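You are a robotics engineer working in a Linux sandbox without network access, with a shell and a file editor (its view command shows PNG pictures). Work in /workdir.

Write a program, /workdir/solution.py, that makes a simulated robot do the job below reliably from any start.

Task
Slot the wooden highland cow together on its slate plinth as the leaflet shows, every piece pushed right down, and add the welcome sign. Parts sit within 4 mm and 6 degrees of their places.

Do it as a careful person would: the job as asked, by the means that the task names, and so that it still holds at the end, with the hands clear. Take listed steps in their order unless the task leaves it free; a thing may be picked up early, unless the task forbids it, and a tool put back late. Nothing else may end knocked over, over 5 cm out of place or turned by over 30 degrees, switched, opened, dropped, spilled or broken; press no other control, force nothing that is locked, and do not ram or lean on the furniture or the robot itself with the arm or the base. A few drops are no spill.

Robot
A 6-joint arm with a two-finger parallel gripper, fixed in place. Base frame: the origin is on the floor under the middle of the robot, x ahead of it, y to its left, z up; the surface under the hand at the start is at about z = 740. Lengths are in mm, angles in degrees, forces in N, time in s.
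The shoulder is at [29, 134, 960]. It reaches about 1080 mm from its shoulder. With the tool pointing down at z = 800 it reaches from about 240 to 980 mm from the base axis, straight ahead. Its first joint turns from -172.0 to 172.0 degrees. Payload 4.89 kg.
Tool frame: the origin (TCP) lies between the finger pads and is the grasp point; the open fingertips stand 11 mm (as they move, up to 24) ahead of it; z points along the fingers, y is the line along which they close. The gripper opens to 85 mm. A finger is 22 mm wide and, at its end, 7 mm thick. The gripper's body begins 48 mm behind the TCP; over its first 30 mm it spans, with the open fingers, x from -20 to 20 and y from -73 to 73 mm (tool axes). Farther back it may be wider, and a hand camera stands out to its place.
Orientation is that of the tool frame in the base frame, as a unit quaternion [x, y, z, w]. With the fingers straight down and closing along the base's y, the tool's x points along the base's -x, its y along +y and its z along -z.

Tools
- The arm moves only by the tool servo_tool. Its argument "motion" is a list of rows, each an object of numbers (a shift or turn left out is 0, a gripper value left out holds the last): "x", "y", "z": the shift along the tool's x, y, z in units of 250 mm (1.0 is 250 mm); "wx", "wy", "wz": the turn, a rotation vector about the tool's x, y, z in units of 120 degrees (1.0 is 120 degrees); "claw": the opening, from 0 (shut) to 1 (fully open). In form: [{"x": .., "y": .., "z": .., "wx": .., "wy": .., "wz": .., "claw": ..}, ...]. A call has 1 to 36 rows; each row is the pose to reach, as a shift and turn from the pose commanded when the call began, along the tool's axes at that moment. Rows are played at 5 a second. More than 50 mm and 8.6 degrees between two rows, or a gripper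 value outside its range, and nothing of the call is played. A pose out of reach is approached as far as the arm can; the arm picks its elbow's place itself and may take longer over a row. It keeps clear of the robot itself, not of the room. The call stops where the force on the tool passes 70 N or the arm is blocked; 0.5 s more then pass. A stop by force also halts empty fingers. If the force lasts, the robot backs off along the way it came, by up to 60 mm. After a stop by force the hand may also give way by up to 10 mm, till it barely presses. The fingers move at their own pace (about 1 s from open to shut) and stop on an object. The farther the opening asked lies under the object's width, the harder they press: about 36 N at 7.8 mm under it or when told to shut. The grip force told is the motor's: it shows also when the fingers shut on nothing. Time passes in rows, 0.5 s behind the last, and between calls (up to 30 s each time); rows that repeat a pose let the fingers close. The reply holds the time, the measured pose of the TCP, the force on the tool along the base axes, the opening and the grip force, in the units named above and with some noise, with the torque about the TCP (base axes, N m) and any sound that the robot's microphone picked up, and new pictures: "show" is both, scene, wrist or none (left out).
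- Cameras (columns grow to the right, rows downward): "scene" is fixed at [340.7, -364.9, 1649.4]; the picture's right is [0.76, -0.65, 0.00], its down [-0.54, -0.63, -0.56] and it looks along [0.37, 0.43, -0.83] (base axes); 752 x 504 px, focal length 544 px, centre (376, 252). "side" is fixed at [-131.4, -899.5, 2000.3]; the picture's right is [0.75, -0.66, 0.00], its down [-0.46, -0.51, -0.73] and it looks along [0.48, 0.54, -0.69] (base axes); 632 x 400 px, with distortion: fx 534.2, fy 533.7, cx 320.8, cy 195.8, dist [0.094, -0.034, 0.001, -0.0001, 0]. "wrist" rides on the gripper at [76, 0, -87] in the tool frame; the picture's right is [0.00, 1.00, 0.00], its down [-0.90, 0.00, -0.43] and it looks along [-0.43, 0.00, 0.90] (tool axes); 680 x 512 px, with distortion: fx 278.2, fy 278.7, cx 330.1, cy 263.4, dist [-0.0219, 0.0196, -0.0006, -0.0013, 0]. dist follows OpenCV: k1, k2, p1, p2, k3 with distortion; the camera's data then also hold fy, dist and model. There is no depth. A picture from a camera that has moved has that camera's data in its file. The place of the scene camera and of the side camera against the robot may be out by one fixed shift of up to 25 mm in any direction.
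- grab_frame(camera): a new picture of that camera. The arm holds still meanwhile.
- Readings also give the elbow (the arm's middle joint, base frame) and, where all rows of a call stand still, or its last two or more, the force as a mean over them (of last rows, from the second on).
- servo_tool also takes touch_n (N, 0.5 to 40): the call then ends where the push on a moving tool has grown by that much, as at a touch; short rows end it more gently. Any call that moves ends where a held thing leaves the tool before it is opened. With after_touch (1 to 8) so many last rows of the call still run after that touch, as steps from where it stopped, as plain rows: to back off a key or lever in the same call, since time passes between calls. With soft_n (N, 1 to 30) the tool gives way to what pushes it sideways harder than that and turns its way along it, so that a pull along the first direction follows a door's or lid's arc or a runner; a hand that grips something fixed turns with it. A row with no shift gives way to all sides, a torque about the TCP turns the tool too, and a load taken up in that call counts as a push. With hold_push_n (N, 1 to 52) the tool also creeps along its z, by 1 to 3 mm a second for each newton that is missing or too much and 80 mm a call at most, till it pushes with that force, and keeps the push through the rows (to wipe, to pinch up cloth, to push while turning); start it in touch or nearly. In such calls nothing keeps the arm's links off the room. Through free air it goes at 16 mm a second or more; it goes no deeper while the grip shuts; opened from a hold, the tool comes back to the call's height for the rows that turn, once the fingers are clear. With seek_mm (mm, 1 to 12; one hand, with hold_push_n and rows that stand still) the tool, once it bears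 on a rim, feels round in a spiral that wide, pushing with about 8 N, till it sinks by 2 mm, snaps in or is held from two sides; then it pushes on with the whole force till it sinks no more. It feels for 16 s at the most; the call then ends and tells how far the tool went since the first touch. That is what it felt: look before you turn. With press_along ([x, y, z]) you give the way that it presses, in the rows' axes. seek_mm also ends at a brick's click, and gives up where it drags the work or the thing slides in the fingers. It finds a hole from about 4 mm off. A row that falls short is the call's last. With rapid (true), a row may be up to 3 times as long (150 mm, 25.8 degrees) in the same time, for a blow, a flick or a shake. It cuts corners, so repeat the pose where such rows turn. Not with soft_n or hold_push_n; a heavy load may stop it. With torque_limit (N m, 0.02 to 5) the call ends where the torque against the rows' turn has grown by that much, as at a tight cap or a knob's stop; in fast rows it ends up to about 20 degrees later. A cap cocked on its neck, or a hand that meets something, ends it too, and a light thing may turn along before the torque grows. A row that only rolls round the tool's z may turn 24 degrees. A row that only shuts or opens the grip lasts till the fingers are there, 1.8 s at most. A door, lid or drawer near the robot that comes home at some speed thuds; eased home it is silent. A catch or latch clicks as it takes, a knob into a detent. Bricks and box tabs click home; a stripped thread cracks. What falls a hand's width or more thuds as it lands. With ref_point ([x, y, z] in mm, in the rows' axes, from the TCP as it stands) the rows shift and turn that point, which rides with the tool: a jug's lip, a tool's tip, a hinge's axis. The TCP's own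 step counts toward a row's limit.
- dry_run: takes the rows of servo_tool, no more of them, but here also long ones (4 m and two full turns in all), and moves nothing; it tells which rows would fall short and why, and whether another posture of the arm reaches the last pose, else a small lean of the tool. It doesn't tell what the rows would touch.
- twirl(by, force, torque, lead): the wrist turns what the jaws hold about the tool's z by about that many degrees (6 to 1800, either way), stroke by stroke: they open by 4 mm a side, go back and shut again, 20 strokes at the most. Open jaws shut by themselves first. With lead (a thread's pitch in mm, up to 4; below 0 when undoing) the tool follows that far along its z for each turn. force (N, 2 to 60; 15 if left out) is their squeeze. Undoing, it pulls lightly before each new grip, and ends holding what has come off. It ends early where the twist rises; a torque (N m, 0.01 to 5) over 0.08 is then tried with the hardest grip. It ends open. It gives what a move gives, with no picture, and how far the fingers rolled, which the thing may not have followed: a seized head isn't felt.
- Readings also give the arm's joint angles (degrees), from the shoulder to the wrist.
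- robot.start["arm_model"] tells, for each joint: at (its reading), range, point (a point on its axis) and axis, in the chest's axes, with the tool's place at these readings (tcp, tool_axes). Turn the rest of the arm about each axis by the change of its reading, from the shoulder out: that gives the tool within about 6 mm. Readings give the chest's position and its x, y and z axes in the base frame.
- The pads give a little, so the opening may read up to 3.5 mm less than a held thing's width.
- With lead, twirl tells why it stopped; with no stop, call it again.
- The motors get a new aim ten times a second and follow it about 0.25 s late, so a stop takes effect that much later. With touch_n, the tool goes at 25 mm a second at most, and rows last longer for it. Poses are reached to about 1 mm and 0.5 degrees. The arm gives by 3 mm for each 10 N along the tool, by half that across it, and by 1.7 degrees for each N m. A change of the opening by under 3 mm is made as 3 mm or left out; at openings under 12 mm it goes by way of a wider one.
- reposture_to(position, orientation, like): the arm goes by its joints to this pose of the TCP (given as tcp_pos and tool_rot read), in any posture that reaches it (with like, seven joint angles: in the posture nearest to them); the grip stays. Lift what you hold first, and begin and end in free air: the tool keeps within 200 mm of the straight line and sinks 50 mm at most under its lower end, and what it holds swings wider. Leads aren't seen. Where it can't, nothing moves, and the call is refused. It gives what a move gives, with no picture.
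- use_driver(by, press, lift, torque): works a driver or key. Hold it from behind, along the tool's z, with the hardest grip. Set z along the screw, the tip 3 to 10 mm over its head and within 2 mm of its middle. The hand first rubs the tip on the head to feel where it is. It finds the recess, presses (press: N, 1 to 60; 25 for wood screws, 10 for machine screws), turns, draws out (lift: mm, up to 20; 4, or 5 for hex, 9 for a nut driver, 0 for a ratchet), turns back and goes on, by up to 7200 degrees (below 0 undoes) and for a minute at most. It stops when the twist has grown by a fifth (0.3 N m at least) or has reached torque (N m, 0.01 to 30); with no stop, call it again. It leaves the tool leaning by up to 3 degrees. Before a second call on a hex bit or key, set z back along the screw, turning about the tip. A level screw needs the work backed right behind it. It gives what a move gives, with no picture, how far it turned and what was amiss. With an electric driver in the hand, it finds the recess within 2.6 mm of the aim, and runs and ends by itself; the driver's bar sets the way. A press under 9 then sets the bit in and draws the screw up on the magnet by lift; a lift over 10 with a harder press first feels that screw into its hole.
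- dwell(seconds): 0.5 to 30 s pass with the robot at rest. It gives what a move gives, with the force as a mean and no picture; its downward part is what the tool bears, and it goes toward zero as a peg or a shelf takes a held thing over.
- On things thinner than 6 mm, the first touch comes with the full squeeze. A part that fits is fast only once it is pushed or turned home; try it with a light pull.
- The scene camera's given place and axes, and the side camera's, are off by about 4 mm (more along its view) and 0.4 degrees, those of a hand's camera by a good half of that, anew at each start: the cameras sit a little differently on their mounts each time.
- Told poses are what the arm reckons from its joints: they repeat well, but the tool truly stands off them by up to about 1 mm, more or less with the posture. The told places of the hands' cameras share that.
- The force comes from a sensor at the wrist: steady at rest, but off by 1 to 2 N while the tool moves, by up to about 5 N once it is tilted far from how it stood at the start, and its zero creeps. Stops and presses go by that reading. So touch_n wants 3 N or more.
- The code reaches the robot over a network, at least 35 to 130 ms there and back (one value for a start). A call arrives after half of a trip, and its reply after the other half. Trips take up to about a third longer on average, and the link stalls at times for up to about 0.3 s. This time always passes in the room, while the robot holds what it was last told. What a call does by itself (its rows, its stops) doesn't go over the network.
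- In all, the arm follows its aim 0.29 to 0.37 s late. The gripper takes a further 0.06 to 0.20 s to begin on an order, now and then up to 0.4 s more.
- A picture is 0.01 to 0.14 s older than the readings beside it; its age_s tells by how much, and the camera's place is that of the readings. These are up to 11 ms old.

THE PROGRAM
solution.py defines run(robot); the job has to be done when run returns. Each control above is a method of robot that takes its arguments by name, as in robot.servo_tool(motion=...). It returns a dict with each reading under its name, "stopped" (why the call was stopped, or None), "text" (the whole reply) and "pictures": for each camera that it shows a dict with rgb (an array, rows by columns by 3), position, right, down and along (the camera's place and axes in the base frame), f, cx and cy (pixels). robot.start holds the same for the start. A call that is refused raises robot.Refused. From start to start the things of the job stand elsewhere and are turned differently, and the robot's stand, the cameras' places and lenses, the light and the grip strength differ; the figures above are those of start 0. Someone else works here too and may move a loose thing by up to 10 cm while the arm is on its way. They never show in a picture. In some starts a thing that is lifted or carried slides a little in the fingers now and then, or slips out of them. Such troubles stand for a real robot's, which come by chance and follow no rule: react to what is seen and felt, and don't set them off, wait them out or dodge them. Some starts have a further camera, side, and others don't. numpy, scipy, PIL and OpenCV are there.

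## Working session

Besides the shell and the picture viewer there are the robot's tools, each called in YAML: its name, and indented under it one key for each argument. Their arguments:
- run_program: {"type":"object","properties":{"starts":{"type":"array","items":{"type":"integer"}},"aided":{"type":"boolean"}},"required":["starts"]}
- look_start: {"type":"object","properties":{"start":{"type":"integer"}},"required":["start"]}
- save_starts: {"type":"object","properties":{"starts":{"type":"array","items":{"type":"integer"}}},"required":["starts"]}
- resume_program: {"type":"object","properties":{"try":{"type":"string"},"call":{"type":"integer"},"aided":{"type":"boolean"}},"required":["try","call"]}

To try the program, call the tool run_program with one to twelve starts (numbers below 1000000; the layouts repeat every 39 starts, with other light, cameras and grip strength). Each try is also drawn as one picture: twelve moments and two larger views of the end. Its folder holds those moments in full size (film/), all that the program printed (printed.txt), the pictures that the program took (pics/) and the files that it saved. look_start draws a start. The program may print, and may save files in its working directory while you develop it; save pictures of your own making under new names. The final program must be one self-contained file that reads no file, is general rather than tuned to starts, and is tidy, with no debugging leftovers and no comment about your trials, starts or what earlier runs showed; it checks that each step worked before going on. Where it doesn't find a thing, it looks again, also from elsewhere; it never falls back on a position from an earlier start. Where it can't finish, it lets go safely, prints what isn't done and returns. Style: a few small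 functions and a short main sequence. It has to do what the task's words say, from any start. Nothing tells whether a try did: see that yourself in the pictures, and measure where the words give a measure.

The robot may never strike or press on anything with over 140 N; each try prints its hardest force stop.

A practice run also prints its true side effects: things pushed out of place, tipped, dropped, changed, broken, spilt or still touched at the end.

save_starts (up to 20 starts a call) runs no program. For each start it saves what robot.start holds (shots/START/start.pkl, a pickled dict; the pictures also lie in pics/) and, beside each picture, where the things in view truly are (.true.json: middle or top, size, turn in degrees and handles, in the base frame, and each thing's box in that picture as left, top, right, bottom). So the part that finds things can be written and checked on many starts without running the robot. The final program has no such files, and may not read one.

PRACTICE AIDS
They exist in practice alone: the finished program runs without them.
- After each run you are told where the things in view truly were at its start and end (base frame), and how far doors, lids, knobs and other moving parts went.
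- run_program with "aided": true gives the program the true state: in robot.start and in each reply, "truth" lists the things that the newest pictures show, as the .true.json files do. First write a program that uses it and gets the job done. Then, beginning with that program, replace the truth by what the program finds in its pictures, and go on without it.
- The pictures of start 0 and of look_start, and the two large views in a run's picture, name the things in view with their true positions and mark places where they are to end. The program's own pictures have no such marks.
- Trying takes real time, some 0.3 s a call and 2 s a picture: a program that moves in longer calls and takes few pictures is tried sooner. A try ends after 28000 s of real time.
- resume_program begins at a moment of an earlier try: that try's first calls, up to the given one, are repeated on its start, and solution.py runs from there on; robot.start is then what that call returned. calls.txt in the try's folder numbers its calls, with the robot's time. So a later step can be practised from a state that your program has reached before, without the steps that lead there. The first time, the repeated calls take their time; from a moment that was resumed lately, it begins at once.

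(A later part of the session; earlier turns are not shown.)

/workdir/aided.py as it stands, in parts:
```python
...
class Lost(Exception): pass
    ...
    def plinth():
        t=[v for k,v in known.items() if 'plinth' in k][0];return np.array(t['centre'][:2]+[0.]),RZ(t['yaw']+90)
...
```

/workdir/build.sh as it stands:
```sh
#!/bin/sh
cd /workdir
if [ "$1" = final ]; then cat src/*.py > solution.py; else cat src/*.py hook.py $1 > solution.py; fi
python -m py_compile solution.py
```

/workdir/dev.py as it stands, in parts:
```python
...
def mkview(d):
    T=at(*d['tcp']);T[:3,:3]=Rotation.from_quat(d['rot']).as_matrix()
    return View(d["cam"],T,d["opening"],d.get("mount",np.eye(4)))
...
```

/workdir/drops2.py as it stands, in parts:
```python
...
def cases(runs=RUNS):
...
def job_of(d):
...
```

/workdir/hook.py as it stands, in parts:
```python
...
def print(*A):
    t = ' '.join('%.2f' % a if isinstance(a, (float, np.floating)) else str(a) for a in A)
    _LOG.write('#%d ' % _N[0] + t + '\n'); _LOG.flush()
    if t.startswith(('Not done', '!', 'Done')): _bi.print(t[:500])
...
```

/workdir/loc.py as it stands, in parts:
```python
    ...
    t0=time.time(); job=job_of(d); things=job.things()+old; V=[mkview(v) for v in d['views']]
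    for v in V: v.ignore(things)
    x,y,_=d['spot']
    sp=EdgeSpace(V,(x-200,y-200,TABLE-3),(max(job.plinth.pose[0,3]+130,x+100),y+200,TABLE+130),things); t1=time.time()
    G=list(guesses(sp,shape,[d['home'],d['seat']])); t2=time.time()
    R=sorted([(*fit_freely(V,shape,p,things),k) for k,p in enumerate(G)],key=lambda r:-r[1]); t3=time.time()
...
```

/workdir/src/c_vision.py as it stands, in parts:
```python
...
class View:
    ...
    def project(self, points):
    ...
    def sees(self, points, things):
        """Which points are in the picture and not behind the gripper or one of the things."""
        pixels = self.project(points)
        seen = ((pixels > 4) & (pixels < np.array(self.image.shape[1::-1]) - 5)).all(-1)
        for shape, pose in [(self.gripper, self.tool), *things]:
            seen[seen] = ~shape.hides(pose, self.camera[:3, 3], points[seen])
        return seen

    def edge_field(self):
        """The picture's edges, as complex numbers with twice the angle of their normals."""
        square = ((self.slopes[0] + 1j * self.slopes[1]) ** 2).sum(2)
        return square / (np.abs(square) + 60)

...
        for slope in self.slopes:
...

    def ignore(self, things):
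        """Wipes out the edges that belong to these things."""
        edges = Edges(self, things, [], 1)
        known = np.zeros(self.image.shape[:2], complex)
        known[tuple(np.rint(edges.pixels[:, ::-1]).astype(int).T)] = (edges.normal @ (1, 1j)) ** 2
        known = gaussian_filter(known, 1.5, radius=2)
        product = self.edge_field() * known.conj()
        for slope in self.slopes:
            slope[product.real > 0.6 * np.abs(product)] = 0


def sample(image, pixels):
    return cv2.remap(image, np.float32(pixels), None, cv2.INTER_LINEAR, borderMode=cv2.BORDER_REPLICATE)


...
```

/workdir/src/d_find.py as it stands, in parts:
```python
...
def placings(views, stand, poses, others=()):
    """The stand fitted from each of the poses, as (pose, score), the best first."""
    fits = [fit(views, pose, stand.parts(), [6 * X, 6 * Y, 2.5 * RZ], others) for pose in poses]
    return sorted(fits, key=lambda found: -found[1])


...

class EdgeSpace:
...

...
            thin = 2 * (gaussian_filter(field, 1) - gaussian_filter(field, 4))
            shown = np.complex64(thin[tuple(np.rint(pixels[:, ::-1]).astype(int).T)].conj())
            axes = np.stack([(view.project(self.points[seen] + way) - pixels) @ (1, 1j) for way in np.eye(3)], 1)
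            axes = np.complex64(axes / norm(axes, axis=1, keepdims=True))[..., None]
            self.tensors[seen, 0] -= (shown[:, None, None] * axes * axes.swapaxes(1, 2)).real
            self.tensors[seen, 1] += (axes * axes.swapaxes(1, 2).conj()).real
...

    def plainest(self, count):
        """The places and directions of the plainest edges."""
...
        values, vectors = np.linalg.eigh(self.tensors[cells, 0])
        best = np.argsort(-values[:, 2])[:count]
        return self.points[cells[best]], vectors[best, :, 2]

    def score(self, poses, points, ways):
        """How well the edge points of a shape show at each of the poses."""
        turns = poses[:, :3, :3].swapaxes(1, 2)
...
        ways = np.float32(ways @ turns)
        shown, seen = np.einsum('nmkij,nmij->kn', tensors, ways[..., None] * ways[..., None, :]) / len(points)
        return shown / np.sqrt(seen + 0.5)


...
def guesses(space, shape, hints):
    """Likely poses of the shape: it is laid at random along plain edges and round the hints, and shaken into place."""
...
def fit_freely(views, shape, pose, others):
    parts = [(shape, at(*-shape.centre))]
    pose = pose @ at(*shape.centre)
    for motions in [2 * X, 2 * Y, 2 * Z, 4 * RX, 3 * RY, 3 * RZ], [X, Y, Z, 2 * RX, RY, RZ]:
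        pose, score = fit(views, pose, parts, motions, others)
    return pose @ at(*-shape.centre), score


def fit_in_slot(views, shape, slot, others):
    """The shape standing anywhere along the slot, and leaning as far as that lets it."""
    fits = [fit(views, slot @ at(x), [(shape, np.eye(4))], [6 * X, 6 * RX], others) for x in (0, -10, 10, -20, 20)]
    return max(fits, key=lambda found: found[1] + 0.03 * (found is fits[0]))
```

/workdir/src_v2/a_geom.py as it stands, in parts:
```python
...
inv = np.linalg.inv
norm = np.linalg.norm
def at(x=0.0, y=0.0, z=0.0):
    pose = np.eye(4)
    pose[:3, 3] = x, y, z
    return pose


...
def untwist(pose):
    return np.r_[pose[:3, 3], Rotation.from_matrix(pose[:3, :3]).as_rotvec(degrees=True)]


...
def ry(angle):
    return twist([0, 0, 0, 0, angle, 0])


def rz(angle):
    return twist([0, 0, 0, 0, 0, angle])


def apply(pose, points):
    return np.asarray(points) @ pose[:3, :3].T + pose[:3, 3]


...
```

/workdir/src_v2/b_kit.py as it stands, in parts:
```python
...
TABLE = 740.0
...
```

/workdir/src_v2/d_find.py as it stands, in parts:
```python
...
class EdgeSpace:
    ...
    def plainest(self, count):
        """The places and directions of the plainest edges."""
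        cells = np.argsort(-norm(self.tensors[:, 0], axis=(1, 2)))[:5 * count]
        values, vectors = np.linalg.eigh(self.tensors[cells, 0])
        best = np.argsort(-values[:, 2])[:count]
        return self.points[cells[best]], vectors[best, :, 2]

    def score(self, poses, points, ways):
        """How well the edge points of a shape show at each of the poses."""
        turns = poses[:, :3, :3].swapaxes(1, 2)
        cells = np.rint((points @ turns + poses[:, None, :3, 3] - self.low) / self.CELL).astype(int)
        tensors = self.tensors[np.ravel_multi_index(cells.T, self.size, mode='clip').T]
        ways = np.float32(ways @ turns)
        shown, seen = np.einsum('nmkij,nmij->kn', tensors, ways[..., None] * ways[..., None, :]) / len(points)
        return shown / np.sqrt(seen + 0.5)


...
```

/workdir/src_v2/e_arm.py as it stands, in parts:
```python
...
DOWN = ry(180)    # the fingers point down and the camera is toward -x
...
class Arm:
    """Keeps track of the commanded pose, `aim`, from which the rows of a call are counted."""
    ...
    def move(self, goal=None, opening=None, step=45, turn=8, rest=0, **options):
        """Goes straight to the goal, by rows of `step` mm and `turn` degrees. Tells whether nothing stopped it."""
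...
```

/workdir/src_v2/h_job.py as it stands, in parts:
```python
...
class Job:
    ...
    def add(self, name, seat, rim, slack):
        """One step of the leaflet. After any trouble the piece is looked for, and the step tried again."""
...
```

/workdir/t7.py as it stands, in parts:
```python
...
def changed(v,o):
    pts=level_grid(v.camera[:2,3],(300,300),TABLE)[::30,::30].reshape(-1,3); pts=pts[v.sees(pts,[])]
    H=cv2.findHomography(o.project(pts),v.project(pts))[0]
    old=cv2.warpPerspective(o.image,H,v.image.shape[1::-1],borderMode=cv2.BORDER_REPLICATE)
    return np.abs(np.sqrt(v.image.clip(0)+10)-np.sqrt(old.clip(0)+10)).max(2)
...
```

View /workdir/v/a.png

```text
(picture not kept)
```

```bash
cd /workdir && cp -r src src_v2 && python - <<'E'
p='src/c_vision.py'; s=open(p).read()
s=s.replace('''    def ignore(self, things):
''','''    def compare(self, before):
        """Marks what has changed since an earlier view from the same place, and wipes out all other edges."""
        points = apply(self.camera, 370 * np.array([(x, y, 1) for x in (-0.7, 0.7) for y in (-0.6, 0.4)]))
        warp = cv2.findHomography(before.project(points), self.project(points))[0]
        old = cv2.warpPerspective(before.image, warp, self.image.shape[1::-1], borderMode=cv2.BORDER_REPLICATE)
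        old *= np.median((self.image + 1) / (old + 1), axis=(0, 1))
        change = np.abs(np.sqrt(self.image + 10) - np.sqrt(old + 10)).max(2)
        self.changed = cv2.morphologyEx(np.float32(change > 0.5), cv2.MORPH_OPEN, np.ones((3, 3)))
        for slope in self.slopes:
            slope *= cv2.dilate(self.changed, np.ones((7, 7)))[..., None]

    def ignore(self, things):
''')
open(p,'w').write(s)
p='src/d_find.py'; s=open(p).read()
a=s.index('class EdgeSpace:'); b=s.index('    def plainest(self')
s=s[:a]+'''class EdgeSpace:
    """The cells over the table through which several views show an edge. For each, two tensors tell for
    any direction of that edge how plainly the views show it, and how well they could."""
    STEP, LOW, SIZE = 3.0, np.array((480, -660, TABLE - 3)), (220, 440, 64)

    def __init__(self, views, things):
        fields = [view.edge_field() for view in views]
        marks = [np.pad(cv2.dilate(np.float32(np.abs(field) > 0.25), np.ones((3, 3)))[1:-1, 1:-1], 1) for field in fields]
        layer = self.LOW + self.STEP * np.moveaxis(np.indices((*self.SIZE[:2], 1)), 0, -1)[:, :, 0]
        votes = np.dstack([sum(sample(mark, view.project(layer + (0, 0, self.STEP * k))) for view, mark in zip(views, marks))
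                           for k in range(self.SIZE[2])])
        votes[..., 0] = 0
        self.points = self.LOW + self.STEP * np.argwhere(votes > 1.5)
        self.index = np.where(votes.ravel() > 1.5, np.cumsum(votes > 1.5) - 1, -1)
        self.tensors = np.zeros((len(self.points) + 2, 2, 3, 3), np.float32)
        for view, field in zip(views, fields):
            seen = np.flatnonzero(view.sees(self.points, things))
            pixels = view.project(self.points[seen])
            thin = 2 * (gaussian_filter(field, 1) - gaussian_filter(field, 4))
            shown = np.complex64(thin[tuple(np.rint(pixels[:, ::-1]).astype(int).T)].conj())
            axes = np.stack([(view.project(self.points[seen] + way) - pixels) @ (1, 1j) for way in np.eye(3)], 1)
            axes = np.complex64(axes / norm(axes, axis=1, keepdims=True))[..., None]
            self.tensors[seen, 0] -= (shown[:, None, None] * axes * axes.swapaxes(1, 2)).real
            self.tensors[seen, 1] += (axes * axes.swapaxes(1, 2).conj()).real
        # The last two stand for the cells under the table, and for those without an edge.
        self.index[::self.SIZE[2]] = -2
        self.tensors[-2, 0], self.tensors[-2:, 1] = -np.eye(3), np.eye(3)

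'''+s[b:]
s=s.replace('''        cells = np.rint((points @ turns + poses[:, None, :3, 3] - self.low) / self.CELL).astype(int)
        tensors = self.tensors[np.ravel_multi_index(cells.T, self.size, mode='clip').T]
''','''        cells = np.rint((points @ turns + poses[:, None, :3, 3] - self.LOW) / self.STEP).astype(int)
        tensors = self.tensors[self.index[np.ravel_multi_index(cells.T, self.SIZE, mode='clip').T]]
''')
s=s.replace("cells = np.argsort(-norm(self.tensors[:, 0], axis=(1, 2)))[:5 * count]","cells = np.argsort(-norm(self.tensors[:-2, 0], axis=(1, 2)))[:5 * count]")
open(p,'w').write(s)
E
cat > loc3.py <<'E'
from drops2 import *
NV=int(sys.argv[1]); sel=[int(a) for a in sys.argv[2:]]
def share(V,shape,pose,things):
    P=apply(pose,shape.face[::23]); a=b=0
    for v in V:
        s=v.sees(P,things); b+=s.sum()
        if s.any(): a+=sample(v.changed,v.project(P[s])[None]).sum()
    return a/(b+1), b/len(P)
for i,d in enumerate(cases()):
    if i not in sel: continue
    t=d['truth']; t0=time.time(); job=job_of(d); b=job.bench; shape=job.piece.shape
    V=[mkview(v) for v in d['views']][:NV]; O=[mkview(v) for v in d['old']][:NV]
    for stand in b.stands[1:]:
        pose,score=placings(V,stand,[stand.pose],b.things(but=stand))[0]
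        if score>.3: stand.pose=pose
    things=b.things()
    for v,o in zip(V,O): v.compare(o); v.ignore(things)
    t1=time.time(); sp=EdgeSpace(V,things); t2=time.time()
    slots=[job.piece.last[0].pose@job.piece.last[1], b.plinth.pose@d['seat']]
    G=list(guesses(sp,shape,slots)); t3=time.time()
    R=[(*fit_freely(V,shape,p,things),'k%d'%k) for k,p in enumerate(G)]+[(*fit_in_slot(V,shape,slots[0],things),'slot')]
    R.sort(key=lambda r:-r[1]); t4=time.time()
    mid=(shape.low+shape.high)/2
    show=[R[0]]+[r for r in R[1:] if norm(apply(r[0],mid)-apply(R[0][0],mid))>15][:2]
    print(i,d['name'],len(sp.points)//1000,'t%.0f/%.0f/%.0f/%.0f'%(t1-t0,t2-t1,t3-t2,t4-t3),' | '.join('e%d %.2f c%.2f v%.0f %s'%(norm(apply(p,mid)-t['centre']),sc,*share(V,shape,p,things),k) for p,sc,k in show),'slot %.2f'%[r[1] for r in R if r[2]=='slot'][0],flush=True)
    pickle.dump(R,open(f'v/locb{i}.pkl','wb'))
E
export OMP_NUM_THREADS=1 OPENBLAS_NUM_THREADS=1; (timeout 550 python loc3.py 12 $(seq 0 2 26) > v/o1.txt 2>&1 &  timeout 550 python loc3.py 12 $(seq 1 2 26) > v/o2.txt 2>&1; wait); sort -n v/o1.txt v/o2.txt
```

```text
0 legs 789 t2/11/8/2 e0 0.32 c0.23 v3 k1 | e573 0.22 c0.03 v2 k15 | e26 0.15 c0.24 v4 k5 slot 0.31
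1 large rib 1066 t2/14/8/3 e1 0.42 c1.00 v4 k16 | e19 0.30 c0.98 v3 k15 | e199 0.15 c0.52 v3 k3 slot 0.06
2 large rib 677 t2/10/8/2 e21 0.29 c0.89 v2 k12 | e45 0.25 c0.95 v2 k14 | e44 0.21 c0.96 v1 k17 slot 0.07
3 medium rib 801 t2/11/8/2 e1 0.44 c0.48 v3 slot | e29 0.29 c0.50 v3 k0 | e27 0.28 c0.61 v3 k14 slot 0.44
4 small rib 813 t2/11/8/2 e969 0.33 c0.32 v4 k17 | e958 0.29 c0.31 v4 k13 | e959 0.29 c0.30 v4 k16 slot 0.10
5 large rib 850 t2/12/8/3 e1 0.35 c0.36 v3 slot | e375 0.28 c0.96 v2 k17 | e426 0.26 c0.85 v2 k12 slot 0.35
6 small rib 800 t1/11/9/2 e1109 0.27 c0.96 v2 k12 | e1069 0.24 c0.68 v2 k15 | e1154 0.22 c0.82 v2 k17 slot 0.07
7 horns 690 t2/10/9/3 e2 0.58 c0.99 v3 k12 | e175 0.08 c0.67 v2 k0 | e180 0.08 c0.57 v2 k4 slot 0.06
8 muzzle 855 t2/12/8/2 e3 0.38 c0.99 v3 k3 | e21 0.35 c0.85 v2 k12 | e19 0.34 c0.78 v3 k1 slot 0.07
9 medium rib 1047 t2/15/9/3 e188 0.32 c0.62 v3 k17 | e181 0.29 c0.58 v3 k16 | e199 0.27 c0.60 v3 k13 slot 0.10
10 medium rib 809 t2/12/9/3 e0 0.28 c0.99 v4 k12 | e15 0.20 c0.88 v3 k13 | e15 0.16 c0.94 v3 k15 slot 0.07
11 horns 1008 t2/14/8/3 e2 0.57 c0.77 v4 k2 | e18 0.40 c0.88 v4 k15 | e344 0.04 c0.41 v2 k9 slot 0.54
12 sign 1006 t2/13/8/2 e1 0.77 c1.00 v4 k12 | e101 0.17 c0.86 v3 k1 | e87 0.15 c0.89 v3 k3 slot 0.07
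13 large rib 1464 t2/19/9/3 e1 0.38 c0.63 v3 slot | e375 0.38 c0.78 v4 k12 | e538 0.33 c0.84 v3 k14 slot 0.38
14 medium rib 1091 t2/14/8/2 e1 0.24 c0.71 v4 slot | e19 0.20 c0.52 v3 k0 | e189 0.16 c0.00 v3 k16 slot 0.24
15 small rib 1306 t2/16/8/2 e1 0.46 c1.00 v3 k13 | e192 0.09 c0.90 v2 k5 | e185 0.08 c0.88 v2 k0 slot 0.02
16 fringe 1046 t1/13/9/2 e765 0.39 c0.19 v3 k15 | e20 0.32 c0.51 v2 k0 | e769 0.30 c0.20 v3 k13 slot 0.27
17 large rib 1119 t2/16/9/3 e2 0.49 c1.00 v3 k13 | e70 0.15 c0.76 v2 k6 | e426 0.10 c0.40 v3 k5 slot 0.04
18 large rib 1004 t2/14/9/3 e307 0.25 c0.90 v2 k4 | e7 0.24 c0.92 v3 k12 | e59 0.23 c0.56 v3 k16 slot 0.08
19 medium rib 831 t2/12/9/2 e63 0.33 c0.77 v2 k13 | e67 0.28 c0.78 v2 k17 | e18 0.22 c0.98 v3 k16 slot 0.05
20 small rib 925 t2/14/9/3 e1385 0.25 c0.36 v3 k12 | e1386 0.24 c0.46 v3 k14 | e1340 0.24 c0.47 v2 k15 slot 0.06
21 legs 673 t2/10/8/2 e1 0.48 c1.00 v2 k14 | e604 0.18 c0.01 v3 k15 | e599 0.18 c0.01 v3 k17 slot 0.07
22 legs 892 t2/12/9/3 e27 0.12 c0.80 v2 k1 | e303 0.11 c0.09 v4 k7 | e304 0.10 c0.12 v4 k8 slot 0.04
23 large rib 900 t2/13/9/3 e1 0.44 c1.00 v4 k12 | e17 0.24 c0.98 v4 k16 | e314 0.11 c0.81 v3 k3 slot 0.06
24 medium rib 744 t2/11/8/2 e0 0.47 c1.00 v4 k13 | e128 0.20 c0.57 v3 k0 | e137 0.19 c0.43 v3 k1 slot 0.05
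25 medium rib 731 t2/10/9/3 e3 0.25 c0.98 v4 k12 | e363 0.17 c0.02 v4 k16 | e21 0.10 c0.94 v3 k2 slot 0.08
26 fringe 853 t1/12/9/2 e2 0.31 c0.83 v3 k3 | e500 0.26 c0.93 v0 k16 | e19 0.20 c0.25 v4 k5 slot 0.31
```

```bash
cd /workdir && python - <<'E'
p='src/c_vision.py'; s=open(p).read()
s=s.replace('''        self.changed = cv2.morphologyEx(np.float32(change > 0.5), cv2.MORPH_OPEN, np.ones((3, 3)))
        for slope in self.slopes:
            slope *= cv2.dilate(self.changed, np.ones((7, 7)))[..., None]
''','''        self.changed = cv2.dilate(cv2.erode(np.float32(change > 0.5), np.ones((3, 3))), np.ones((7, 7)))
        for slope in self.slopes:
            slope *= self.changed[..., None]
''')
open(p,'w').write(s)
p='src/d_find.py'; s=open(p).read()
s=s.replace("votes > 1.5","votes > 2.2").replace("votes.ravel() > 1.5","votes.ravel() > 2.2")
s=s.replace('''            self.tensors[seen, 1] += (axes''','''            self.tensors[seen, 0] -= 0.5 * np.eye(3) * (1 - sample(view.changed, pixels[:, None]))[..., None]
            self.tensors[seen, 1] += (axes''')
s=s.replace("cells = np.argsort(-norm(self.tensors[:-2, 0], axis=(1, 2)))[:5 * count]\n        values, vectors = np.linalg.eigh(self.tensors[cells, 0])\n        best = np.argsort(-values[:, 2])[:count]\n        return self.points[cells[best]], vectors[best, :, 2]",
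"values, vectors = np.linalg.eigh(self.tensors[:-2, 0])\n        best = np.argsort(-values[:, 2])[:count]\n        return self.points[best], vectors[best, :, 2]")
s=s.replace("self.tensors[-2, 0], self.tensors[-2:, 1] = -np.eye(3), np.eye(3)","self.tensors[-2:] = np.multiply.outer([(-1, 1), (-0.15, 1.5)], np.eye(3))")
s=s.replace("sample(view.changed, pixels[:, None]))[..., None]","view.changed[cells])[:, None, None]").replace("            shown = np.complex64(thin[tuple(np.rint(pixels[:, ::-1]).astype(int).T)].conj())\n","            cells = tuple(np.rint(pixels[:, ::-1]).astype(int).T)\n            shown = np.complex64(thin[cells].conj())\n")
open(p,'w').write(s)
s=open('loc3.py').read()
s=s.replace("    for v,o in zip(V,O): v.compare(o); v.ignore(things)\n","    for v in V: v.ignore(things)\n    slot=fit_in_slot(V,shape,job.piece.last[0].pose@job.piece.last[1],things)\n    for v,o in zip(V,O): v.compare(o)\n")
s=s.replace("[(*fit_in_slot(V,shape,slots[0],things),'slot')]","[(*slot,'slot')]")
open('loc3.py','w').write(s)
E
cat > par.sh <<'E'
#!/bin/bash
# par.sh "cmd" items... : two processes
export OMP_NUM_THREADS=1 OPENBLAS_NUM_THREADS=1; c="$1"; shift; A=(); B=(); i=0
for x in "$@"; do if [ $((i%2)) = 0 ]; then A+=($x); else B+=($x); fi; i=$((i+1)); done
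$c "${A[@]}" > v/o1.txt 2>&1 & $c "${B[@]}" > v/o2.txt 2>&1; wait; sort -n v/o1.txt v/o2.txt
E
chmod +x par.sh; ./par.sh "python loc3.py 18" $(seq 0 26)
```

```text
0 legs 177 t3/8/8/3 e0 0.32 c0.60 v3 slot | e40 0.12 c0.36 v2 k3 | e675 0.12 c0.06 v1 k13 slot 0.32
1 large rib 539 t3/15/9/4 e1 0.47 c1.00 v7 k15 | e191 0.13 c0.99 v4 k1 | e193 0.12 c0.99 v4 k4 slot 0.06
2 large rib 181 t3/8/8/3 e0 0.48 c1.00 v2 k12 | e57 0.15 c0.99 v2 k1 | e51 0.15 c1.00 v2 k3 slot 0.10
3 medium rib 215 t3/9/7/3 e0 0.41 c0.81 v5 k0 | e21 0.29 c0.86 v4 k16 | e51 0.27 c0.65 v3 k14 slot 0.40
4 small rib 296 t2/9/8/3 e979 0.11 c1.00 v3 k16 | e997 0.09 c1.00 v6 k4 | e997 0.09 c0.98 v5 k0 slot 0.08
5 large rib 370 t2/10/8/3 e1 0.39 c0.52 v3 slot | e404 0.31 c1.00 v2 k17 | e427 0.29 c1.00 v1 k14 slot 0.39
6 small rib 385 t2/10/9/2 e1058 0.18 c0.94 v0 k8 | e910 0.16 c0.99 v4 k1 | e1070 0.15 c0.99 v0 k10 slot 0.07
7 horns 217 t2/8/8/3 e2 0.59 c1.00 v3 k12 | e178 0.07 c0.97 v2 k0 | e181 0.06 c1.00 v2 k1 slot 0.06
8 muzzle 250 t2/8/8/2 e2 0.40 c0.99 v3 k2 | e19 0.32 c0.99 v2 k16 | e19 0.32 c0.98 v2 k13 slot 0.07
9 medium rib 485 t2/13/9/3 e0 0.25 c0.29 v3 slot | e199 0.19 c0.98 v6 k15 | e215 0.19 c1.00 v6 k12 slot 0.25
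10 medium rib 228 t2/8/8/3 e1 0.37 c1.00 v4 k12 | e31 0.15 c0.99 v3 k16 | e16 0.07 c1.00 v4 slot slot 0.07
11 horns 378 t2/11/9/3 e2 0.57 c0.96 v4 k12 | e18 0.43 c0.96 v3 k5 | e48 0.42 c0.98 v3 k16 slot 0.54
12 sign 352 t2/10/8/2 e0 0.78 c1.00 v4 k13 | e89 0.16 c1.00 v4 k3 | e90 0.14 c1.00 v5 k0 slot 0.11
13 large rib 799 t3/20/9/3 e1 0.44 c0.73 v3 slot | e508 0.38 c0.98 v7 k14 | e480 0.37 c0.99 v6 k12 slot 0.44
14 medium rib 431 t2/12/9/2 e1 0.27 c0.94 v3 k0 | e529 0.06 c0.67 v0 k16 | e207 0.04 c0.11 v3 k8 slot 0.24
15 small rib 493 t2/12/8/2 e1 0.46 c1.00 v3 k13 | e204 0.07 c0.99 v1 k1 | e185 0.06 c1.00 v2 k4 slot 0.02
16 fringe 405 t2/10/8/2 e1 0.28 c0.99 v2 slot | e18 0.26 c0.99 v2 k3 | e460 0.21 c0.86 v0 k12 slot 0.28
17 large rib 516 t2/13/9/3 e1 0.49 c1.00 v3 k12 | e404 0.13 c0.98 v2 k2 | e404 0.11 c1.00 v2 k1 slot 0.06
18 large rib 315 t2/10/8/5 e0 0.38 c1.00 v4 k15 | e314 0.18 c1.00 v2 k0 | e311 0.18 c0.97 v2 k4 slot 0.08
19 medium rib 324 t2/9/8/3 e1 0.43 c1.00 v4 k13 | e19 0.22 c1.00 v3 k14 | e15 0.17 c0.99 v3 k15 slot 0.05
20 small rib 337 t2/10/8/3 e1200 0.16 c0.98 v4 k0 | e1380 0.16 c1.00 v1 k13 | e1375 0.11 c0.99 v0 k16 slot 0.06
21 legs 190 t2/7/8/3 e1 0.45 c1.00 v2 k12 | e106 0.11 c0.92 v4 slot | e113 0.09 c1.00 v3 k2 slot 0.11
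22 legs 304 t2/9/8/3 e0 0.28 c0.99 v2 k0 | e33 0.13 c0.99 v1 k16 | e41 0.13 c0.97 v1 k12 slot 0.06
23 large rib 449 t2/11/8/3 e1 0.44 c1.00 v7 k13 | e261 0.15 c1.00 v1 k6 | e316 0.12 c0.99 v3 k1 slot 0.06
24 medium rib 219 t2/7/8/3 e1 0.47 c1.00 v4 k12 | e164 0.13 c0.94 v0 k8 | e163 0.12 c0.85 v1 k10 slot 0.05
25 medium rib 188 t2/7/7/3 e0 0.35 c1.00 v4 k12 | e23 0.10 c1.00 v3 k4 | e28 0.08 c1.00 v3 slot slot 0.08
26 fringe 333 t2/9/8/2 e0 0.31 c0.88 v4 slot | e486 0.25 c0.91 v0 k9 | e501 0.23 c0.99 v2 k11 slot 0.31
```

```bash
cd /workdir && cat > x1.py <<'E'


def run(robot):
    arm = Arm(robot)
    def repo(goal, like):
        try:
            arm.reply = robot.reposture_to(position=goal[:3, 3].tolist(), orientation=Rotation.from_matrix(goal[:3, :3]).as_quat().tolist(), like=like)
            arm.aim = goal
            print('! repo', arm.reply['joint angles'], arm.reply['stopped']); return True
        except robot.Refused as e:
            print('! refused', e)
    home = robot.start['joint angles']
    arm.move(opening=16)
    for y, roll in (0, 90), (0, -90), (-100, 90), (-100, -90), (-200, 90), (100, 90), (100, -90):
        goal = at(520, y, 743) @ ry(-90) @ DOWN @ rz(roll)
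        top = at(200, 0, 310) @ goal
        arm.move(at(*top[:3, 3]) @ DOWN)
        if repo(top, [0, 10, 0, 110, 55, -90, 0]):
            print('!', y, roll, arm.move(at(-25, 0, 30) @ goal), arm.pose[:3, 3], arm.move(at(-25) @ goal), arm.move(goal, step=10), arm.reply['joint angles'], arm.move(top))
            repo(at(*top[:3, 3]) @ DOWN, home)
E
./build.sh x1.py
```

```text
(no output)
```

run_program:
  starts: [0]

```text
start 0: the program ran to its end; ended at 118 s after 50 calls; force stops 0; side effects: none; picture: runs/025_start0/film.png
truly, at the start (base frame, mm): large rib middle [746.0, 380.0, 794.0], turned -33.0 degrees; pair of legs middle [727.0, 352.0, 790.0], turned -33.0 degrees; cow face middle [709.0, 323.0, 780.0], turned -33.0 degrees; small rib middle [691.0, 295.0, 783.0], turned -33.0 degrees; cow muzzle middle [672.0, 266.0, 767.0], turned -33.0 degrees; medium rib middle [654.0, 238.0, 789.0], turned -33.0 degrees; cow tail middle [756.0, -181.0, 778.0], turned -9.0 degrees; medium rib middle [750.0, -214.0, 789.0], turned -9.0 degrees; pair of horns middle [745.0, -248.0, 783.0], turned -9.0 degrees; pair of legs middle [739.0, -281.0, 790.0], turned -9.0 degrees; small rib middle [734.0, -315.0, 783.0], turned -9.0 degrees; cow fringe middle [728.0, -349.0, 769.0], turned -9.0 degrees; large rib middle [723.0, -382.0, 794.0], turned -9.0 degrees; cow backbone middle [874.0, 357.0, 783.0], turned -95.0 degrees; welcome sign middle [865.0, -286.0, 765.0], turned -104.0 degrees; slotted holder middle [700.0, 309.0, 749.0], turned -123.0 degrees
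truly, at the end (base frame, mm): large rib middle [746.0, 380.0, 794.0], turned -33.0 degrees; pair of legs middle [727.0, 352.0, 790.0], turned -33.0 degrees; cow face middle [709.0, 323.0, 780.0], turned -33.0 degrees; small rib middle [691.0, 295.0, 783.0], turned -33.0 degrees; cow muzzle middle [672.0, 266.0, 767.0], turned -33.0 degrees; medium rib middle [654.0, 238.0, 789.0], turned -33.0 degrees; cow tail middle [756.0, -181.0, 778.0], turned -9.0 degrees; medium rib middle [750.0, -214.0, 789.0], turned -9.0 degrees; pair of horns middle [745.0, -248.0, 783.0], turned -9.0 degrees; pair of legs middle [739.0, -281.0, 790.0], turned -9.0 degrees; small rib middle [734.0, -315.0, 783.0], turned -9.0 degrees; cow fringe middle [728.0, -349.0, 769.0], turned -9.0 degrees; large rib middle [723.0, -382.0, 794.0], turned -9.0 degrees; cow backbone middle [874.0, 357.0, 783.0], turned -95.0 degrees; welcome sign middle [865.0, -286.0, 765.0], turned -104.0 degrees; slate plinth middle [790.0, 0.0, 750.0], turned -90.0 degrees
! repo [-18.7, 10.2, 0.0, 114.8, 35.0, -71.4, -90.0] None
! 0 90 False [504.4   0.8 785.7] False False [-39.6, 53.5, 0.0, 153.8, 117.3, -50.5, -90.0] True
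! repo [-11.8, 22.0, 0.0, 76.6, 98.4, 89.9, -11.8] None
! repo [-18.6, 10.2, 0.0, 114.8, 34.9, -71.5, 89.9] None
! 0 -90 False [504.1   0.3 785.1] False False [-39.5, 53.7, 0.0, 153.7, 117.3, -50.5, 89.9] True
! repo [-11.7, 21.8, 0.0, 76.9, 98.8, 89.9, -11.7] None
! repo [-31.6, 11.7, 0.0, 113.1, 34.6, -58.4, -90.0] None
! -100 90 True [ 495.  -100.2  773.1] False False [-65.5, 50.9, 0.0, 153.0, 113.7, -24.6, -90.1] True
! repo [-20.2, 22.9, 0.0, 75.3, 98.3, 89.9, -20.5] None
! repo [-31.7, 11.7, 0.0, 113.3, 35.3, -58.3, 90.1] None
! -100 -90 True [ 495.1 -100.   773.2] False False [-65.4, 50.9, 0.0, 153.0, 113.8, -24.7, 89.9] True
! repo [-20.2, 23.1, 0.0, 75.1, 98.1, 89.9, -20.3] None
! repo [-42.5, 15.9, 0.0, 107.7, 33.8, -47.5, -89.9] None
! -200 90 True [ 494.6 -199.7  773. ] False False [-74.8, 46.2, 0.0, 143.1, 99.7, -15.1, -89.6] True
! repo [-28.0, 26.2, 0.0, 70.5, 96.7, 90.0, -28.0] None
! repo [-4.8, 11.7, 0.0, 113.1, 35.0, -85.1, -89.8] None
! 100 90 True [494.8 100.3 773.4] True True [-9.5, 54.8, 0.0, 147.5, 112.5, -80.3, -89.8] True
! repo [-2.9, 23.0, 0.0, 75.3, 98.3, 90.1, -2.8] None
! repo [-4.8, 11.6, 0.0, 113.0, 34.4, -85.1, 90.0] None
! 100 -90 True [494.9  99.8 774.2] True True [-9.5, 54.4, 0.0, 147.5, 111.9, -80.4, 90.0] True
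! repo [-3.0, 23.0, 0.0, 75.3, 98.3, 90.0, -3.1] None
```

```bash
cd /workdir && grep stop runs/025_start0/log.txt | cut -c1-150
```

```text
#3   stop run [504.4, 0.8, 785.7] 15.70 [2.9, 1.8, 2.5] OUT OF REACH
#4   stop run [504.7, 0.7, 785.7] 15.70 [3.2, 1.6, 2.2] OUT OF REACH
#5   stop run [512.2, -0.4, 764.2] 15.70 [2.6, 1.7, 2.2] OUT OF REACH
#8   stop run [504.1, 0.3, 785.1] 15.70 [3.0, 2.0, 2.5] OUT OF REACH
#9   stop run [504.3, 0.3, 785.1] 15.70 [2.7, 2.0, 2.9] OUT OF REACH
#10   stop run [512.5, 0.1, 763.0] 15.70 [2.4, 1.6, 2.4] OUT OF REACH
#14   stop run [495.0, -100.0, 769.1] 15.70 [2.9, 2.4, 2.7] OUT OF REACH
#15   stop run [495.0, -100.0, 769.1] 15.70 [3.0, 2.0, 3.0] OUT OF REACH
#19   stop run [495.3, -99.9, 769.5] 15.70 [3.2, 1.6, 2.5] OUT OF REACH
#20   stop run [495.2, -99.8, 769.4] 15.70 [2.7, 1.7, 2.5] OUT OF REACH
#24   stop run [494.7, -199.7, 767.7] 15.70 [2.5, 1.5, 2.2] OUT OF REACH
#25   stop run [495.7, -200.2, 767.9] 15.70 [2.5, 1.8, 2.5] OUT OF REACH
```

```bash
cd /workdir && cat > x1.py <<'E'


def run(robot):
    arm = Arm(robot)
    def row(goal):
        return dict(zip(('x', 'y', 'z', 'wx', 'wy', 'wz'), (untwist(inv(arm.aim) @ goal) / np.repeat((250, 120), 3)).tolist()))
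    level = ry(-90) @ DOWN @ rz(90)
    top = at(720, 0, 1050) @ level
    arm.move(at(*top[:3, 3]) @ DOWN, opening=16)
    arm.reply = robot.reposture_to(position=top[:3, 3].tolist(), orientation=Rotation.from_matrix(top[:3, :3]).as_quat().tolist(), like=[0, 10, 0, 110, 55, -90, 0]); arm.aim = top
    why = set()
    for x in 490, 530, 570, 610, 650:
        line = ''
        for y in range(-400, 401, 80):
            r = robot.dry_run(motion=[row(at(720, y, 1050) @ level), row(at(x, y, 780) @ level), row(at(x, y, 743) @ level)])
            line += '.' if 'every row is in reach' in r else 'X'
            if line[-1] == 'X': why.add(r['text'].split(':')[2].split(';')[0])
        print('!', x, line)
    print('!', why)
E
./build.sh x1.py
```

```text
(no output)
```

run_program:
  starts: [0,3]

```text
start 0: the program ran to its end; ended at 12 s after 57 calls; force stops 0; side effects: none; picture: runs/026_start0/film.png
truly, at the start (base frame, mm): large rib middle [746.0, 380.0, 794.0], turned -33.0 degrees; pair of legs middle [727.0, 352.0, 790.0], turned -33.0 degrees; cow face middle [709.0, 323.0, 780.0], turned -33.0 degrees; small rib middle [691.0, 295.0, 783.0], turned -33.0 degrees; cow muzzle middle [672.0, 266.0, 767.0], turned -33.0 degrees; medium rib middle [654.0, 238.0, 789.0], turned -33.0 degrees; cow tail middle [756.0, -181.0, 778.0], turned -9.0 degrees; medium rib middle [750.0, -214.0, 789.0], turned -9.0 degrees; pair of horns middle [745.0, -248.0, 783.0], turned -9.0 degrees; pair of legs middle [739.0, -281.0, 790.0], turned -9.0 degrees; small rib middle [734.0, -315.0, 783.0], turned -9.0 degrees; cow fringe middle [728.0, -349.0, 769.0], turned -9.0 degrees; large rib middle [723.0, -382.0, 794.0], turned -9.0 degrees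; cow backbone middle [874.0, 357.0, 783.0], turned -95.0 degrees; welcome sign middle [865.0, -286.0, 765.0], turned -104.0 degrees; slotted holder middle [700.0, 309.0, 749.0], turned -123.0 degrees
truly, at the end (base frame, mm): large rib middle [746.0, 380.0, 794.0], turned -33.0 degrees; pair of legs middle [727.0, 352.0, 790.0], turned -33.0 degrees; cow face middle [709.0, 323.0, 780.0], turned -33.0 degrees; small rib middle [691.0, 295.0, 783.0], turned -33.0 degrees; medium rib middle [654.0, 238.0, 789.0], turned -33.0 degrees; cow tail middle [756.0, -181.0, 778.0], turned -9.0 degrees; medium rib middle [750.0, -214.0, 789.0], turned -9.0 degrees; pair of horns middle [745.0, -248.0, 783.0], turned -9.0 degrees; pair of legs middle [739.0, -281.0, 790.0], turned -9.0 degrees; small rib middle [734.0, -315.0, 783.0], turned -9.0 degrees; cow fringe middle [728.0, -349.0, 769.0], turned -9.0 degrees; large rib middle [723.0, -382.0, 794.0], turned -9.0 degrees; cow backbone middle [874.0, 357.0, 783.0], turned -95.0 degrees; welcome sign middle [865.0, -286.0, 765.0], turned -104.0 degrees; slate plinth middle [790.0, 0.0, 750.0], turned -90.0 degrees; leaflet middle [1057.0, -9.0, 873.0], turned -93.0 degrees
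! 490 ...XXXX....
! 530 ...XX......
! 570 ...........
! 610 ...........
! 650 ...........
! {" the arm would meet the robot's body"}

start 3: the program ran to its end; ended at 16 s after 57 calls; force stops 0; side effects: none; picture: runs/026_start3/film.png
truly, at the start (base frame, mm): large rib middle [710.0, 374.0, 794.0], turned -8.0 degrees; pair of legs middle [705.0, 341.0, 790.0], turned -8.0 degrees; cow face middle [700.0, 307.0, 780.0], turned -8.0 degrees; small rib middle [696.0, 273.0, 783.0], turned -8.0 degrees; cow muzzle middle [691.0, 240.0, 767.0], turned -8.0 degrees; medium rib middle [686.0, 206.0, 789.0], turned -8.0 degrees; cow tail middle [695.0, -227.0, 778.0], turned 9.0 degrees; medium rib middle [701.0, -261.0, 789.0], turned 9.0 degrees; pair of horns middle [706.0, -294.0, 783.0], turned 9.0 degrees; pair of legs middle [711.0, -328.0, 790.0], turned 9.0 degrees; small rib middle [716.0, -362.0, 783.0], turned 9.0 degrees; cow fringe middle [721.0, -395.0, 769.0], turned 9.0 degrees; large rib middle [726.0, -429.0, 794.0], turned 9.0 degrees; cow backbone middle [820.0, 375.0, 783.0], turned -81.0 degrees; welcome sign middle [862.0, -270.0, 765.0], turned -113.0 degrees; slotted holder middle [711.0, -328.0, 749.0], turned -81.0 degrees
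truly, at the end (base frame, mm): large rib middle [710.0, 374.0, 794.0], turned -8.0 degrees; pair of legs middle [705.0, 341.0, 790.0], turned -8.0 degrees; cow face middle [700.0, 307.0, 780.0], turned -8.0 degrees; small rib middle [696.0, 273.0, 783.0], turned -8.0 degrees; cow muzzle middle [691.0, 240.0, 767.0], turned -8.0 degrees; medium rib middle [686.0, 206.0, 789.0], turned -8.0 degrees; cow tail middle [695.0, -227.0, 778.0], turned 9.0 degrees; medium rib middle [701.0, -261.0, 789.0], turned 9.0 degrees; pair of horns middle [706.0, -294.0, 783.0], turned 9.0 degrees; pair of legs middle [711.0, -328.0, 790.0], turned 9.0 degrees; large rib middle [726.0, -429.0, 794.0], turned 9.0 degrees; cow backbone middle [820.0, 375.0, 783.0], turned -81.0 degrees; welcome sign middle [862.0, -270.0, 765.0], turned -113.0 degrees; slate plinth middle [790.0, 0.0, 750.0], turned -90.0 degrees; leaflet middle [1059.0, 117.0, 873.0], turned -107.0 degrees; slotted holder middle [698.0, 290.0, 749.0], turned -98.0 degrees
! 490 ...XXXX....
! 530 ...XX......
! 570 ...........
! 610 ...........
! 650 ...........
! {" the arm would meet the robot's body"}
```

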